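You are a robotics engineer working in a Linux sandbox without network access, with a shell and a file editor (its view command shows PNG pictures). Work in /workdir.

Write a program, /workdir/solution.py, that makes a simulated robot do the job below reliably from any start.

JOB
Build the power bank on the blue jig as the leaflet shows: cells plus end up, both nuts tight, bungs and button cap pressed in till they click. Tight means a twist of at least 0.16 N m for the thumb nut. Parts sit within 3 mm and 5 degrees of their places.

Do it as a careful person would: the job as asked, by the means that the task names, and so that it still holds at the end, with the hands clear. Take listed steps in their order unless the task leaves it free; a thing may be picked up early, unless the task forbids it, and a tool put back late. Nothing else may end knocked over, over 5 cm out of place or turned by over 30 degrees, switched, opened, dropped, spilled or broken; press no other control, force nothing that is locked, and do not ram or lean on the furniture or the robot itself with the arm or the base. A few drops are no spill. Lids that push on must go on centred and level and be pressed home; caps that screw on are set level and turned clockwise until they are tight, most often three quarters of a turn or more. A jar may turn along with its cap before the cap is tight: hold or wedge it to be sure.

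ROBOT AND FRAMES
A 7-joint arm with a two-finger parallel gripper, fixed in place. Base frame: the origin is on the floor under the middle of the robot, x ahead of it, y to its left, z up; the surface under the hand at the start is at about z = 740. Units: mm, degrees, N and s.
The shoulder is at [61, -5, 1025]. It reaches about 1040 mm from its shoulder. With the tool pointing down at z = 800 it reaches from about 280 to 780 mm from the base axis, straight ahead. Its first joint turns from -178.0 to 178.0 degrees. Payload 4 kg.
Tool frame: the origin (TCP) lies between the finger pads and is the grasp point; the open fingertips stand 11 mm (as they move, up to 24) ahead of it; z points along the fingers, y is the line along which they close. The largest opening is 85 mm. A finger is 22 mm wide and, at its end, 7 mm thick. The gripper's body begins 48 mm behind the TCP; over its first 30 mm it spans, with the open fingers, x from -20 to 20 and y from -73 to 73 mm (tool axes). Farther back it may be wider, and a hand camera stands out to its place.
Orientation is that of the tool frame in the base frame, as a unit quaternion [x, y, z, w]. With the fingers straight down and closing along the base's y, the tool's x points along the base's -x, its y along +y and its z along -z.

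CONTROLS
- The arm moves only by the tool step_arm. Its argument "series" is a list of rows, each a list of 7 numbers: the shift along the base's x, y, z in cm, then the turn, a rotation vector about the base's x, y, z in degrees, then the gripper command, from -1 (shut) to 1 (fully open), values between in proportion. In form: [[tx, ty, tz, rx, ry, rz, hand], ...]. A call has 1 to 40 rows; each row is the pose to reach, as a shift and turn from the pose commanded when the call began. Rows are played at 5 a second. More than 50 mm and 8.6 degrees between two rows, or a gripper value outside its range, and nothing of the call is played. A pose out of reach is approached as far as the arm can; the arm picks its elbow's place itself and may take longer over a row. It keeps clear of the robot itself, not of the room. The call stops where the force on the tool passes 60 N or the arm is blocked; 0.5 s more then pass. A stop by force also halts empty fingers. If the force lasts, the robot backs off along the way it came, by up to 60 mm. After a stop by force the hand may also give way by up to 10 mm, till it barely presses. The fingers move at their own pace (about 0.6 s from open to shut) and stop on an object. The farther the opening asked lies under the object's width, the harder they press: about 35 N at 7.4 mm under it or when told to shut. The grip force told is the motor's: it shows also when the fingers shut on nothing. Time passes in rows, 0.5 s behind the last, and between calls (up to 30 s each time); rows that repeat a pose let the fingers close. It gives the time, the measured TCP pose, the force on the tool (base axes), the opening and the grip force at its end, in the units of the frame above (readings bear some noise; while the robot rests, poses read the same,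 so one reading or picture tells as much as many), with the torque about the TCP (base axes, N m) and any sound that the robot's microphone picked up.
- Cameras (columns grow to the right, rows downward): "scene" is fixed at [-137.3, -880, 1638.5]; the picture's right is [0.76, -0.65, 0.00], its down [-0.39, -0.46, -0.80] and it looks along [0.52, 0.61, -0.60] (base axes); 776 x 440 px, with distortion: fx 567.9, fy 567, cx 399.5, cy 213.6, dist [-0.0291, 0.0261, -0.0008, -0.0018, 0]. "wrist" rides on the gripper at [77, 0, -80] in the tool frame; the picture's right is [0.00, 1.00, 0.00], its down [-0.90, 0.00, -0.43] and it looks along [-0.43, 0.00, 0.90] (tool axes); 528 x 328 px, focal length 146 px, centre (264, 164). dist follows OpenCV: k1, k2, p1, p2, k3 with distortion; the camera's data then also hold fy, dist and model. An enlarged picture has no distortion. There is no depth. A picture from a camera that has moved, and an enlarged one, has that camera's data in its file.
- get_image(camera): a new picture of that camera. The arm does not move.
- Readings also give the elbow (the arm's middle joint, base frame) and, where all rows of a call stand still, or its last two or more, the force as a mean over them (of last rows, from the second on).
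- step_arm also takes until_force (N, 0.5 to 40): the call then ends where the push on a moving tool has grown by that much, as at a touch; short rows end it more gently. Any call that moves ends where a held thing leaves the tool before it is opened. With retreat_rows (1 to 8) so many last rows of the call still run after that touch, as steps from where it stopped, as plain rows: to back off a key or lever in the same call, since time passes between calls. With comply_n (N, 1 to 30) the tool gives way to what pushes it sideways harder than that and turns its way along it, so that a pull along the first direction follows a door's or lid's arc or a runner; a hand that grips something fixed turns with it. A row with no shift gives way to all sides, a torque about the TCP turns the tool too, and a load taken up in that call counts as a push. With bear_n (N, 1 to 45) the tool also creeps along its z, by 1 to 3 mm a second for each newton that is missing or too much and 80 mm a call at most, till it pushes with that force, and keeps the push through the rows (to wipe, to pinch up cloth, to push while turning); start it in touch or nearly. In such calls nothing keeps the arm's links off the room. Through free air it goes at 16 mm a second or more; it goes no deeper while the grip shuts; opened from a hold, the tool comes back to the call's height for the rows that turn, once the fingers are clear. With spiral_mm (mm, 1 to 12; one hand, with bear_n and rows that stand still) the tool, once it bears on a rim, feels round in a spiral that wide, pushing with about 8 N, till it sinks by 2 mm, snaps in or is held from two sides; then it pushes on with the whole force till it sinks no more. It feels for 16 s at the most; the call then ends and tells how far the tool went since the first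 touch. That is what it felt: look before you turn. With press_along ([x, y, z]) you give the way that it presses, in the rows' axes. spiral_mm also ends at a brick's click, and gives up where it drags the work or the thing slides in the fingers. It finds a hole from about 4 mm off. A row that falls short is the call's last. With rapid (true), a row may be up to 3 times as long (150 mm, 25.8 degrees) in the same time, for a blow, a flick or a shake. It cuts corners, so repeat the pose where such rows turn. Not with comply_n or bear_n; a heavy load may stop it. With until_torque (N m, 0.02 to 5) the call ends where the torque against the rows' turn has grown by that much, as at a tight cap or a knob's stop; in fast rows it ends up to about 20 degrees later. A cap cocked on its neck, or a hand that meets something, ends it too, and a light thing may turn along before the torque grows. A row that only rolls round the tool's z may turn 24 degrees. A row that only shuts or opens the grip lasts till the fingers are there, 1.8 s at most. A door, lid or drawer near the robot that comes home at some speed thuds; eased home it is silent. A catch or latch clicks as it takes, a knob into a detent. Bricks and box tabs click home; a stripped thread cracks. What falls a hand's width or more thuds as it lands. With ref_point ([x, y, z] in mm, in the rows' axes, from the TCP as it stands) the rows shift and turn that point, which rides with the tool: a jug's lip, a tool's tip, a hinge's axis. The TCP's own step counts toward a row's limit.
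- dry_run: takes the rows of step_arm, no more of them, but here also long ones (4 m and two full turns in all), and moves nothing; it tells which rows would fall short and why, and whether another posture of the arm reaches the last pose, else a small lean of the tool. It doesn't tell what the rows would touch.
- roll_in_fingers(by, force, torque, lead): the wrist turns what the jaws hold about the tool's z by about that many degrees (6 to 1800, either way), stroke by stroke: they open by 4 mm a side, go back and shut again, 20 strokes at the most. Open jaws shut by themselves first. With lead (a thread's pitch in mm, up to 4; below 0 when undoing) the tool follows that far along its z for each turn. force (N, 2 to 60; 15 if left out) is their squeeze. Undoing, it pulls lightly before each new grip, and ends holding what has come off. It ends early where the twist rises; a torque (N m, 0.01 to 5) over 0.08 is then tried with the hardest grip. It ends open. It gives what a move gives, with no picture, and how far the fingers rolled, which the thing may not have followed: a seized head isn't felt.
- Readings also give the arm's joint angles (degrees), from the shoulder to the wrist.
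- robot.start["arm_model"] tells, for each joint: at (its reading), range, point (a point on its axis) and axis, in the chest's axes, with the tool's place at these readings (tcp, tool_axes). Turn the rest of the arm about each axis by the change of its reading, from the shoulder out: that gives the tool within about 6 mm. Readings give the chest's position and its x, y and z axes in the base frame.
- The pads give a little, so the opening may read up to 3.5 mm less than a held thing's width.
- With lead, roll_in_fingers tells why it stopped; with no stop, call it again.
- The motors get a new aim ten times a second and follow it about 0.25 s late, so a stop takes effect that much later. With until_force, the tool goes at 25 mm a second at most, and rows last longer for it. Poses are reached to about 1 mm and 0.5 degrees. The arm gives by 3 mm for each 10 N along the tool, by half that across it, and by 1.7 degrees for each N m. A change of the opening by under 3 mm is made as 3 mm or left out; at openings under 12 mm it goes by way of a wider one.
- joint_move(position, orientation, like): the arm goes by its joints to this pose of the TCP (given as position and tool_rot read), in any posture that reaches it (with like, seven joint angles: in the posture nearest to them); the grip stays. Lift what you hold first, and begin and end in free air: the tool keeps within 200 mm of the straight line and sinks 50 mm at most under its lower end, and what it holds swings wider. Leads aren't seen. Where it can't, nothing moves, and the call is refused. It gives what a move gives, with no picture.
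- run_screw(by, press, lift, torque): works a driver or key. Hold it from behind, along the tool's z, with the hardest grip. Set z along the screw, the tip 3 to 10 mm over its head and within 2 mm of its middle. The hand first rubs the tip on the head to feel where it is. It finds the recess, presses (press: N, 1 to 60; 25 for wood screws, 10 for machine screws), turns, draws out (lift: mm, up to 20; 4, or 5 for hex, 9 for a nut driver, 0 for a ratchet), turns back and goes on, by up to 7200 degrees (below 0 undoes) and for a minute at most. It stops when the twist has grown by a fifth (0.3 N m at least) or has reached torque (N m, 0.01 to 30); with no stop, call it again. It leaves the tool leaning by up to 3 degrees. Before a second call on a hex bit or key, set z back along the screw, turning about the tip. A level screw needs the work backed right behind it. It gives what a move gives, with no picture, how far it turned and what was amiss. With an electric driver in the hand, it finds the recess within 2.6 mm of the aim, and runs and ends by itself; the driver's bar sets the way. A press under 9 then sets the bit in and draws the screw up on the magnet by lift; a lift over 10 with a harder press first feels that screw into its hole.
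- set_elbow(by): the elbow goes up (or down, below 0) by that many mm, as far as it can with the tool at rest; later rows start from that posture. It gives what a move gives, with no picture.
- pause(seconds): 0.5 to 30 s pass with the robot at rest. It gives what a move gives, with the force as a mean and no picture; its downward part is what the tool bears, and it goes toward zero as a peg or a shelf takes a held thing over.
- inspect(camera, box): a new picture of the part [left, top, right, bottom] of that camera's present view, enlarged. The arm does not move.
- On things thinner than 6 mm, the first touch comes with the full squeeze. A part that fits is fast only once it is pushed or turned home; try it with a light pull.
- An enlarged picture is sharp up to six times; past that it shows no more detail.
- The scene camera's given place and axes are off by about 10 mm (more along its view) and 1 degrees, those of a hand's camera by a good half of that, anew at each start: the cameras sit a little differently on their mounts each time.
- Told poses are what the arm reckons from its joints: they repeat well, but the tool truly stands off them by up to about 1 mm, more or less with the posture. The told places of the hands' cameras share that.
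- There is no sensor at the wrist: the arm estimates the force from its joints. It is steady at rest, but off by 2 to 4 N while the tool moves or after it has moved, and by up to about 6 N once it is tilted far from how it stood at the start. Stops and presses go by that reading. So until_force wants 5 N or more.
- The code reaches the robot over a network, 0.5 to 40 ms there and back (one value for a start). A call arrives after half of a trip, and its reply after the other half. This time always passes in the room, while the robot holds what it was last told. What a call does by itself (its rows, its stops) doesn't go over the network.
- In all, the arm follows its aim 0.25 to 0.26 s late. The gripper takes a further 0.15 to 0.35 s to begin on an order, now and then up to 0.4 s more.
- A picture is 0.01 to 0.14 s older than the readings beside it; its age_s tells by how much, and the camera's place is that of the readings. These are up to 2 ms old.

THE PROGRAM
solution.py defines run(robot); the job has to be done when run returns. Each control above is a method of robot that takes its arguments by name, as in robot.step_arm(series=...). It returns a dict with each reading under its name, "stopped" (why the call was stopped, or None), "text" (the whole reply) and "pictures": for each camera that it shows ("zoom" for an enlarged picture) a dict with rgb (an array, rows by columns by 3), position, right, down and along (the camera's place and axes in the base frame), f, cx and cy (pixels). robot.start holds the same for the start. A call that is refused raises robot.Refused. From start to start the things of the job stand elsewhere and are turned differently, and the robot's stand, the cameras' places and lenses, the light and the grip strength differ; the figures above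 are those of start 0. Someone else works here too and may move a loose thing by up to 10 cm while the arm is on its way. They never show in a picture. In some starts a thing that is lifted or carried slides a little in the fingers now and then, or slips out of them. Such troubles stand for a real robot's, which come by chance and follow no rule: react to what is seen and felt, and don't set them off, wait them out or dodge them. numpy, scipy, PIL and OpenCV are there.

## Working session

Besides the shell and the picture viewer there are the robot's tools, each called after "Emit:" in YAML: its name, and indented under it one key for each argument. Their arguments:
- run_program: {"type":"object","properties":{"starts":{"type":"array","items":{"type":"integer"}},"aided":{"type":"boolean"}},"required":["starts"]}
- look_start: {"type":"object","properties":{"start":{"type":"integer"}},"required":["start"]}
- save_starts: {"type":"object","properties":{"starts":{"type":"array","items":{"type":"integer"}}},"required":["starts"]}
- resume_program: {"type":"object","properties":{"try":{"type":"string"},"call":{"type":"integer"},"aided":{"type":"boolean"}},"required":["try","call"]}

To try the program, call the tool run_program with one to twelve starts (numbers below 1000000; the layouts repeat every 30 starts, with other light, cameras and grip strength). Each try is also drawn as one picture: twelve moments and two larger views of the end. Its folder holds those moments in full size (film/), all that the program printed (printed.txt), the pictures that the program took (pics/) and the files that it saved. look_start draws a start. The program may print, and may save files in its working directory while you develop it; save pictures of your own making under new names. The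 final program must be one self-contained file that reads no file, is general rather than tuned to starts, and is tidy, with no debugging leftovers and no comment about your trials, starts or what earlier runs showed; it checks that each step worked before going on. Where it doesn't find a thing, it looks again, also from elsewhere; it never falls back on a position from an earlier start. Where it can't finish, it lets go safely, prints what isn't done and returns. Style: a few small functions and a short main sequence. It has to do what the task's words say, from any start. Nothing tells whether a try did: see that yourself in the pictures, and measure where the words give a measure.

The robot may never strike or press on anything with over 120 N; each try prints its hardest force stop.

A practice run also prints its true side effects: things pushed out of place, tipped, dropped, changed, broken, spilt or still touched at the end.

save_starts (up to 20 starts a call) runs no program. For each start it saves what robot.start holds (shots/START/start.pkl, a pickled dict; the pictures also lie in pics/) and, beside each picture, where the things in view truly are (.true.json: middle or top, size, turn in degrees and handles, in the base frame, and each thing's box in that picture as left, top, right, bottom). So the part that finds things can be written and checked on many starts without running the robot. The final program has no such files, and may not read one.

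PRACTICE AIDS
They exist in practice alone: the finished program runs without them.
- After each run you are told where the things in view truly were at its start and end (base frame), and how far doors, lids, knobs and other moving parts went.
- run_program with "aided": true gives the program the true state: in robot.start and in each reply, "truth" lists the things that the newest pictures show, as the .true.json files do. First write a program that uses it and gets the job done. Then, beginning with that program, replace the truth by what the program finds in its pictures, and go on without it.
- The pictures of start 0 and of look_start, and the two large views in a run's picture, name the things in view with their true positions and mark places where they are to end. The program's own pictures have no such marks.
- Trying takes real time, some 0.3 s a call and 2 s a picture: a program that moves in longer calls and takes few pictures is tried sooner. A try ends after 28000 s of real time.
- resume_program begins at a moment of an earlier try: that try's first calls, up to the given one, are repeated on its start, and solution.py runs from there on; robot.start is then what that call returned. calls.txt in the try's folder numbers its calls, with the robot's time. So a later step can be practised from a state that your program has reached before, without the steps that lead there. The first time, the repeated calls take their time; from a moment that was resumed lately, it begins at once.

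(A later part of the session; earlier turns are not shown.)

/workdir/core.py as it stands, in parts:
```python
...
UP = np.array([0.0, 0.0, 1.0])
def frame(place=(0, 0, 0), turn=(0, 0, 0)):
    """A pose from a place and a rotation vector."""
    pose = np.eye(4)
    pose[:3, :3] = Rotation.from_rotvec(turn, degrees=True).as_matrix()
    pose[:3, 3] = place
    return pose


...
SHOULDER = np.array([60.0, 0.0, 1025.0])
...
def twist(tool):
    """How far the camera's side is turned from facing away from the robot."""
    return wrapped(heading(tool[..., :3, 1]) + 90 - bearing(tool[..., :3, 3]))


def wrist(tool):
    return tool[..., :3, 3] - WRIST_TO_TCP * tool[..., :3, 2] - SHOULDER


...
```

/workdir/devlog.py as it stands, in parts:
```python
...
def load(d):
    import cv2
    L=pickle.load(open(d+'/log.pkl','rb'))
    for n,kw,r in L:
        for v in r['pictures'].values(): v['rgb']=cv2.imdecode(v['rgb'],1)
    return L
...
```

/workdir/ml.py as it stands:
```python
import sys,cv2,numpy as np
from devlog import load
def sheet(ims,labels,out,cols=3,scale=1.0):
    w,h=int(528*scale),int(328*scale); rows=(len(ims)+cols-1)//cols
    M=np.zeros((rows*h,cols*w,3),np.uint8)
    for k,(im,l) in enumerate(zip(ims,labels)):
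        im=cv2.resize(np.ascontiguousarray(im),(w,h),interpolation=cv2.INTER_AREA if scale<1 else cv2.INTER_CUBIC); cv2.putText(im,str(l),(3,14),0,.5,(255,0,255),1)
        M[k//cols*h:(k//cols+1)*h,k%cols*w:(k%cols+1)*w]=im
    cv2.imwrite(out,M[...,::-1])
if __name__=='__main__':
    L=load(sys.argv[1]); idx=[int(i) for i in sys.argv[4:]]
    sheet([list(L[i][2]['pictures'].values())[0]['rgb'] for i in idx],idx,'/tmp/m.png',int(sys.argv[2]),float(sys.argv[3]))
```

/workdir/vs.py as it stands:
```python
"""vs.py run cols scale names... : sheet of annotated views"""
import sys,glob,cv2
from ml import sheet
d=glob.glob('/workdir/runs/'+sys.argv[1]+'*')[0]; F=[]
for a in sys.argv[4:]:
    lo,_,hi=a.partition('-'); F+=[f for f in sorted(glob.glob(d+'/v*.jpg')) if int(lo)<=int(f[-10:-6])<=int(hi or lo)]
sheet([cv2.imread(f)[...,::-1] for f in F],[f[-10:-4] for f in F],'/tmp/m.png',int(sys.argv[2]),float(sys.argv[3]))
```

```bash
cd /workdir && grep -v '^chest\|checkpoint' runs/018_start0/trace.txt | sed 's/\[\([-0-9., ]*\)\] \[[-0-9., ]*\] \([0-9.]*\)$/[\1] \2/' | cut -c1-200 | awk '/===== sleeve/{exit} 1' | grep -v 'lower \[0\]\|grip \|hover'
```

```text
[0] ===== cell -10.5
[5] examine cell(500.3,300.3,780.5 y3.8 t0.1 s0.57) cell(500.1,300.3,780.9 y1.3 t0.2 s0.63) cell(500.0,300.3,781.0 y1.4 t0.3 s0.63)
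[5] plan 0.35 18.3 [11, 11] drop 0 tool z [-0.0, 0.0, -1.0] [-0.0, -0.0, -1.0] held [0.0, -0.0, 72.51]
[14] held 0.37 shift [-0.06, -0.01, -0.2] turn [0.03, -0.11, -0.0] 18.0
[14] held 0.41 shift [1.73, 0.04, -3.15] turn [0.05, -2.14, 0.0] 18.0
[14] guide cradle(546.2,4.6,764.0 y90.4 t0.0 s0.46) [-0.05, 0.23, 0.0]
[16] lower [19, -2] end [-0.01, 0.05, 0.23] False [-1.9, -0.4, 4.7] 18.0
[19] seated cell(546.2,-5.4,790.0 y90.5 t0.2 s0.50) [-0.19, 0.66, 0.51]
[19] ===== cell 10.5
[25] examine cell(648.6,33.2,771.9 y4.5 t0.0 s0.67) cell(648.6,33.1,772.2 y-1.8 t0.1 s0.66) cell(648.6,33.1,772.2 y-3.3 t0.1 s0.66)
[25] plan 0.39 18.3 [11, 11] drop 0 tool z [0.0, 0.0, -1.0] [-0.0, -0.0, -1.0] held [0.0, -0.0, 72.51]
[34] held 0.4 shift [-0.23, 0.12, 0.04] turn [-0.02, -0.07, 0.0] 18.0
[34] held 0.45 shift [-0.88, 0.16, 0.36] turn [-0.05, -0.69, -0.0] 18.0
[34] guide cradle(546.6,4.6,764.0 y90.4 t0.0 s0.47) [0.28, 0.23, 0.0]
[36] lower [19, -2] end [0.23, -0.13, -0.65] False [-0.6, 1.2, 3.4] 18.0
[39] seated cell(547.0,15.8,789.5 y90.5 t0.1 s0.57) [0.84, 0.92, -0.06]
[39] ===== cell 31.5
[45] examine cell(610.9,250.2,771.8 y-0.1 t0.0 s0.67) cell(610.9,250.1,772.4 y0.7 t0.1 s0.64) cell(611.0,250.1,772.4 y7.2 t0.1 s0.64)
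[45] plan 0.39 18.3 [11, 11] drop 0 tool z [-0.0, 0.0, -1.0] [-0.0, -0.0, -1.0] held [0.0, -0.0, 72.51]
[54] held 0.44 shift [-0.32, 0.29, 0.05] turn [0.04, -0.05, -0.0] 18.0
[54] held 0.4 shift [0.35, 0.03, -1.2] turn [0.05, -0.77, -0.0] 18.0
[54] guide cradle(546.8,4.8,764.0 y90.4 t0.0 s0.33) [0.52, 0.45, -0.0]
[56] lower [19, -2] end [0.0, -0.02, -0.4] True [-1.1, -0.2, 0.5] 18.0
[59] seated cell(546.0,36.3,789.1 y90.4 t0.4 s0.58) [-0.04, 0.41, -0.42]
[59] ===== cell 52.5
[65] examine cell(707.0,441.5,772.2 y3.8 t0.4 s0.63) cell(707.3,441.1,772.8 y1.9 t0.4 s0.58) cell(707.3,441.1,772.8 y8.1 t0.5 s0.58)
[65] plan 3.39 18.3 [11, 11] drop 0 tool z [0.3, 0.18, -0.94] [0.0, -0.34, -0.94] held [-20.23, -0.0, 68.59]
[74] held 0.62 shift [-0.29, 0.38, 0.31] turn [0.03, 0.04, 0.01] 18.4
[74] held 0.64 shift [0.97, 0.36, 0.61] turn [0.04, 2.4, 0.01] 18.4
[74] guide cradle(546.3,4.4,764.0 y90.4 t0.0 s0.23) [-0.0, 0.02, 0.0]
[76] lower [19, -2] end [0.23, -0.2, 16.87] True [-0.6, 1.4, -0.2] 18.0
[78] lower [16.87, -2.0] end [0.42, 0.33, -0.23] False [-1.0, 0.6, 3.1] 18.0
[81] seated cell(546.7,57.4,789.5 y90.4 t0.8 s0.69) [0.76, 0.48, 0.03]
[81] ===== pillar -69
[86] examine pillar(550.7,343.7,771.2 y-0.1 t0.0 s0.63) pillar(550.7,343.7,771.4 y-3.8 t0.1 s0.62) pillar(550.9,344.9,771.4 y-3.8 t3.1 s0.62)
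[86] plan 1.07 11.6 [11, 11] drop 0 tool z [0.0, 0.0, -1.0] [-0.0, -0.0, -1.0] held [-4.0, -0.0, 53.6]
[95] held 0.74 shift [0.28, 0.2, -0.15] turn [-0.02, 0.09, 0.0] 11.6
[95] held 0.75 shift [0.05, 0.22, 0.24] turn [-0.01, 0.51, 0.0] 11.6
[95] guide rod(546.1,-64.7,862.0 y-0.0 t0.0 s0.30) [-0.64, -0.07, -0.0]
[97] lower [96, -2] end [0.15, -0.6, 0.61] False [-1.3, 0.0, 4.6] 11.6
[100] seated pillar(546.0,-64.7,799.0 y90.4 t0.3 s0.47) [-0.78, -0.14, 0.02]
[100] ===== pillar 69
[105] examine pillar(681.2,87.8,763.1 y9.4 t0.4 s0.69) pillar(680.8,87.9,763.5 y4.2 t0.2 s0.68) pillar(680.8,87.9,763.5 y6.6 t0.2 s0.67)
[105] plan 1.07 11.6 [11, 11] drop 0 tool z [-0.0, -0.0, -1.0] [-0.0, -0.0, -1.0] held [-4.0, -0.0, 53.6]
[114] held 0.67 shift [-0.56, 0.28, 0.12] turn [0.01, 0.16, -0.0] 11.6
[114] held 0.67 shift [-1.75, 0.2, 1.74] turn [-0.0, 1.07, -0.0] 11.6
[114] guide rod(546.8,73.5,862.0 y0.0 t0.0 s0.36) [1.01, 0.14, -0.0]
[116] lower [96, -2] end [-0.08, -0.03, 0.2] False [-0.9, -0.2, 5.1] 11.6
[119] seated pillar(546.7,73.3,799.3 y90.4 t0.3 s0.34) [0.92, -0.06, 0.32]
[119] ===== contact bar 0
[125] examine bar(522.6,-220.4,760.4 y90.0 t0.2 s0.69) bar(523.3,-223.4,759.7 y90.0 t0.2 s0.64) bar(523.1,-220.3,760.3 y90.0 t1.2 s0.79)
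[125] plan 0.61 24 [11, 11] drop 0 tool z [0.02, -0.01, -1.0] [-0.0, -0.0, -1.0] held [0.0, -0.0, 19.28]
[135] held 0.55 shift [-0.18, 0.25, -0.01] turn [0.0, -0.12, 0.02] 24.0
[135] held 0.69 shift [1.16, 0.25, -0.11] turn [0.0, -0.69, -0.0] 24.0
[135] guide rod(545.9,74.3,862.0 y0.0 t0.0 s0.44) [0.12, 0.94, -0.0]
[137] lower [50, -2] end [0.24, -0.13, 0.22] True [0.4, 0.6, 1.1] 24.0
[140] seated bar(546.6,4.3,826.6 y90.6 t0.1 s0.69) [0.36, -0.09, 0.06]
[140] ===== spacer -69
[146] examine spacer(452.9,-226.0,744.9 y-2.5 t0.0 s0.55) spacer(453.2,-226.0,744.8 y1.2 t0.1 s0.59) spacer(453.2,-225.9,744.8 y-1.8 t1.3 s0.59)
[146] plan 2.0 11.7 [11, 11] drop 0 tool z [0.0, 0.0, -1.0] [-0.0, -0.0, -1.0] held [0.0, -0.0, 25.6]
[154] held 0.51 shift [0.31, 0.27, -0.47] turn [0.0, -0.1, 0.0] 11.6
[154] held 0.52 shift [0.92, 0.31, -1.23] turn [0.0, -0.95, 0.0] 11.6
[154] guide rod(546.7,-64.6,862.0 y-0.0 t0.0 s0.32) [-0.13, 0.02, 0.0]
[156] lower [41, -2] end [-0.11, 0.73, 0.86] True [-0.8, -0.2, 1.8] 11.6
[159] seated spacer(548.3,-64.7,839.6 y90.5 t0.2 s0.67) [1.53, -0.07, 4.08]
[159] ===== spacer 69
[164] examine spacer(472.3,-243.5,745.6 y101.5 t90.1 s0.34) spacer(472.8,-242.6,746.4 y95.9 t89.8 s0.40) spacer(473.0,-242.6,746.5 y95.8 t87.1 s0.42)
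[164] plan 7.89 11.7 [11, 11] drop 4.13 tool z [0.86, 0.09, -0.5] [-0.13, -0.48, -0.87] held [-3.5, -0.0, 25.39]
[173] held 0.24 shift [0.61, 0.29, 0.69] turn [-0.0, -0.01, 0.0] 12.0
[173] held 0.26 shift [-2.14, 0.08, 1.85] turn [-0.0, 15.0, 0.0] 12.0
[173] guide rod(546.3,73.4,862.0 y0.0 t0.0 s0.40) [0.53, -0.02, -0.02]
[175] lower [41.0, 4.13] end [-0.03, -0.31, 4.12] False [-1.2, 0.2, 1.3] 12.0
[178] seated spacer(546.4,74.0,836.3 y90.4 t0.2 s0.46) [0.64, 0.61, 0.81]
[178] ===== board 0
[184] examine board(587.8,-220.3,756.6 y89.9 t0.0 s0.59) board(588.1,-217.0,756.4 y90.1 t0.2 s0.56) board(588.0,-220.5,756.8 y90.0 t2.9 s0.74)
[184] plan 0.64 24 [11, 11] drop 0 tool z [-0.05, -0.0, -1.0] [-0.0, -0.0, -1.0] held [0.0, -0.0, 21.08]
[194] held 0.48 shift [-0.1, 0.18, -0.18] turn [-0.0, 0.03, 0.0] 24.0
[194] held 0.49 shift [-0.07, 0.24, -0.63] turn [-0.0, 0.1, 0.0] 24.0
[194] guide rod(546.6,74.1,862.0 y0.0 t0.0 s0.48) [0.85, 0.73, 0.01]
[196] lower [32, -2] end [0.74, -0.39, 30.7] True [-0.8, 0.2, 0.4] 24.0
[198] lower [30.7, -2.0] end [0.24, 0.24, 0.5] False [-0.9, -1.0, 4.3] 24.0
[201] seated board(546.9,4.4,840.9 y90.2 t0.0 s0.46) [0.62, -0.01, -0.04]
```

View /workdir/runs/018_start0/film.png

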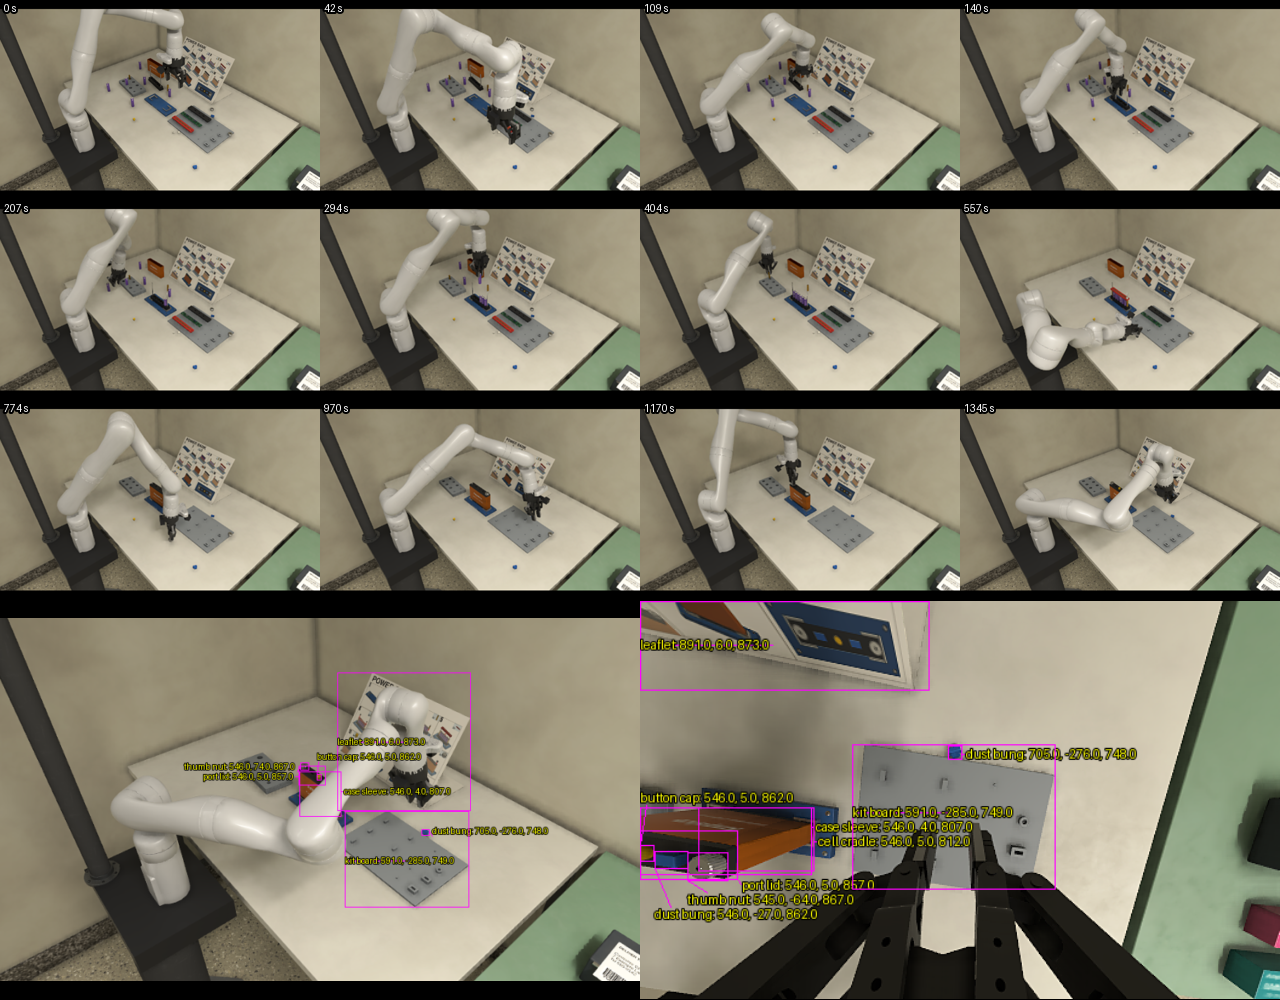

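```bash
cd /workdir && cat > t_elbow.py <<'EOF'
import sys,glob,pickle
from core import *
d=glob.glob('runs/'+sys.argv[1]+'*')[0]
L=pickle.load(open(d+'/log.pkl','rb')); o=[]
for i,(n,kw,r) in enumerate(L):
    if 'elbow' in r:
        pose=frame(r['position'],Rotation.from_quat(r['tool_rot']).as_rotvec(degrees=True)); w=wrist(pose); w/=norm(w); e=np.array(r['elbow'])-SHOULDER
        side=np.cross(UP,w); side/=norm(side); up=np.cross(w,side); sw=np.degrees(np.arctan2(e@side,e@up))
        if not o or abs(sw-o[-1][1])>8: o.append((i,round(sw),round(twist(pose)),round(r['joint angles'][6]),round(r['elbow'][2])))
print(o)
EOF
python t_elbow.py 018_start0; python t_elbow.py 015_start0; python - <<'EOF'
import json
for c in ('scene','wrist'):
    for t in json.load(open(f'/workdir/shots/3/pics/000_{c}.true.json'))['things']: print(t['name'],t['size'],end='; ')
EOF
rm -f /tmp/m.png; python vs.py 018_start0 4 0.75 394 383 389 342 277 159 173 216
```

```text
[(0, 0, -72, -70, 1365), (3, -38, 60, 45, 1345), (6, -22, -3, -21, 1327), (12, -31, 91, 62, 1331), (20, -7, -26, -46, 1400), (23, -33, 53, 43, 1349), (26, -20, -5, -18, 1292), (32, -33, 90, 66, 1355), (40, -10, -22, -44, 1392), (43, -40, 59, 44, 1312), (46, -26, 6, -9, 1273), (52, -37, 101, 74, 1353), (60, -12, -21, -40, 1375), (61, 0, -56, -84, 1279), (63, -40, 50, 36, 1305), (66, -28, -2, -17, 1209), (72, -8, -47, -72, 1386), (73, 1, -97, -119, 1346), (82, -9, -59, -97, 1351), (84, -48, 59, 36, 1292), (87, -34, 6, -15, 1258), (93, -9, -77, -83, 1385), (103, -47, 58, 38, 1283), (106, -32, -4, -21, 1237), (112, -43, 81, 49, 1329), (120, -19, 0, -22, 1400), (121, -5, -61, -101, 1398), (123, -35, 55, 42, 1368), (126, -11, -58, -67, 1376), (133, -27, 15, -7, 1362), (134, -42, 90, 53, 1330), (141, -9, -27, -56, 1426), (144, -35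, 54, 38, 1378), (147, -22, 1, -26, 1334), (160, -5, -60, -116, 1377), (162, -35, 54, 38, 1373), (165, -52, 38, 58, 1139), (171, -31, 63, 27, 1310), (179, -19, -14, -30, 1370), (180, -3, -60, -93, 1377), (182, -36, 53, 39, 1349), (185, -11, -61, -69, 1331), (192, -24, 14, -7, 1354), (193, -39, 90, 55, 1339), (202, -17, -36, -62, 1347), (205, -47, 51, 34, 1271), (208, -68, 66, 71, 1109), (222, 2, -25, -46, 1399), (225, -28, 59, 58, 1335), (228, 1, -62, -61, 1298), (235, -12, 8, 0, 1352), (236, -25, 90, 67, 1372), (244, -11, 7, 0, 1370), (245, 9, -56, -69, 1263), (247, -30, 57, 54, 1305), (250, -15, -4, -11, 1208), (256, -24, 74, 65, 1384), (264, -4, -18, -41, 1429), (267, -19, 54, 57, 1407), (273, -11, 7, -10, 1342), (280, 34, 153, -175, 1337), (286, 22, -56, -57, 1280), (289, -15, 49, 57, 1332), (292, -1, 3, 4, 1198), (298, -15, 82, 81, 1385), (306, 0, -18, -35, 1430), (309, -13, 54, 65, 1415), (323, 30, 157, -175, 1345), (325, 19, -139, -120, 1360), (329, 6, -65, -77, 1416), (349, 38, -59, -40, 1329), (352, 4, 59, 96, 1384), (355, -25, -58, 36, 1312), (362, -52, -15, 126, 1294), (363, -60, 6, 149, 1141), (370, -32, -61, 59, 1340), (372, -92, 54, 175, 1153), (373, -114, 61, 175, 983), (375, -78, -61, 58, 1217), (390, -68, -57, 73, 1153), (392, -108, 37, 175, 1072)]
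[(0, 21, -160, -143, 1395), (1, -1, 0, 0, 1420), (4, -16, 110, 109, 1341), (6, 6, -15, -10, 1388), (7, 26, -110, -98, 1327), (9, 6, 0, 5, 1350), (31, -3, -1, -2, 1420), (47, 6, -59, -78, 1349), (49, -33, 59, 52, 1321), (52, -1, -64, -68, 1319), (60, -9, -14, -20, 1348), (61, -23, 87, 62, 1323), (70, 1, -37, -63, 1421), (73, -8, 0, -9, 1417), (75, -27, 74, 84, 1353), (77, 2, -43, -70, 1435), (80, -6, 57, 77, 1432), (90, 5, -65, -60, 1406), (102, -31, 55, 46, 1389), (105, -18, -6, -24, 1357), (112, -1, -67, -67, 1397), (123, -38, 60, 45, 1344), (126, -24, 4, -16, 1323), (133, -5, -69, -72, 1393)]
cell cradle [158.0, 32.0, 120.0]; round cell [18.0, 18.0, 65.0]; round cell [18.0, 18.0, 65.0]; round cell [18.0, 18.0, 65.0]; round cell [18.0, 18.0, 65.0]; round cell [18.0, 18.0, 65.0]; round cell [18.0, 18.0, 65.0]; brass pillar [12.0, 12.0, 46.0]; nylon spacer [12.0, 12.0, 9.0]; brass pillar [12.0, 12.0, 46.0]; nylon spacer [12.0, 12.0, 9.0]; contact bar [150.0, 24.0, 9.0]; booster board [150.0, 24.0, 12.0]; case sleeve [158.0, 32.0, 91.0]; port lid [158.0, 32.0, 8.0]; thumb nut [23.0, 23.0, 12.0]; cell cradle [158.0, 32.0, 120.0]; round cell [18.0, 18.0, 65.0]; round cell [18.0, 18.0, 65.0]; round cell [18.0, 18.0, 65.0]; round cell [18.0, 18.0, 65.0]; round cell [18.0, 18.0, 65.0]; round cell [18.0, 18.0, 65.0]; brass pillar [12.0, 12.0, 46.0]; nylon spacer [12.0, 12.0, 9.0]; brass pillar [12.0, 12.0, 46.0]; nylon spacer [12.0, 12.0, 9.0]; contact bar [150.0, 24.0, 9.0]; booster board [150.0, 24.0, 12.0]; case sleeve [158.0, 32.0, 91.0]; port lid [158.0, 32.0, 8.0]; thumb nut [23.0, 23.0, 12.0]; 
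```

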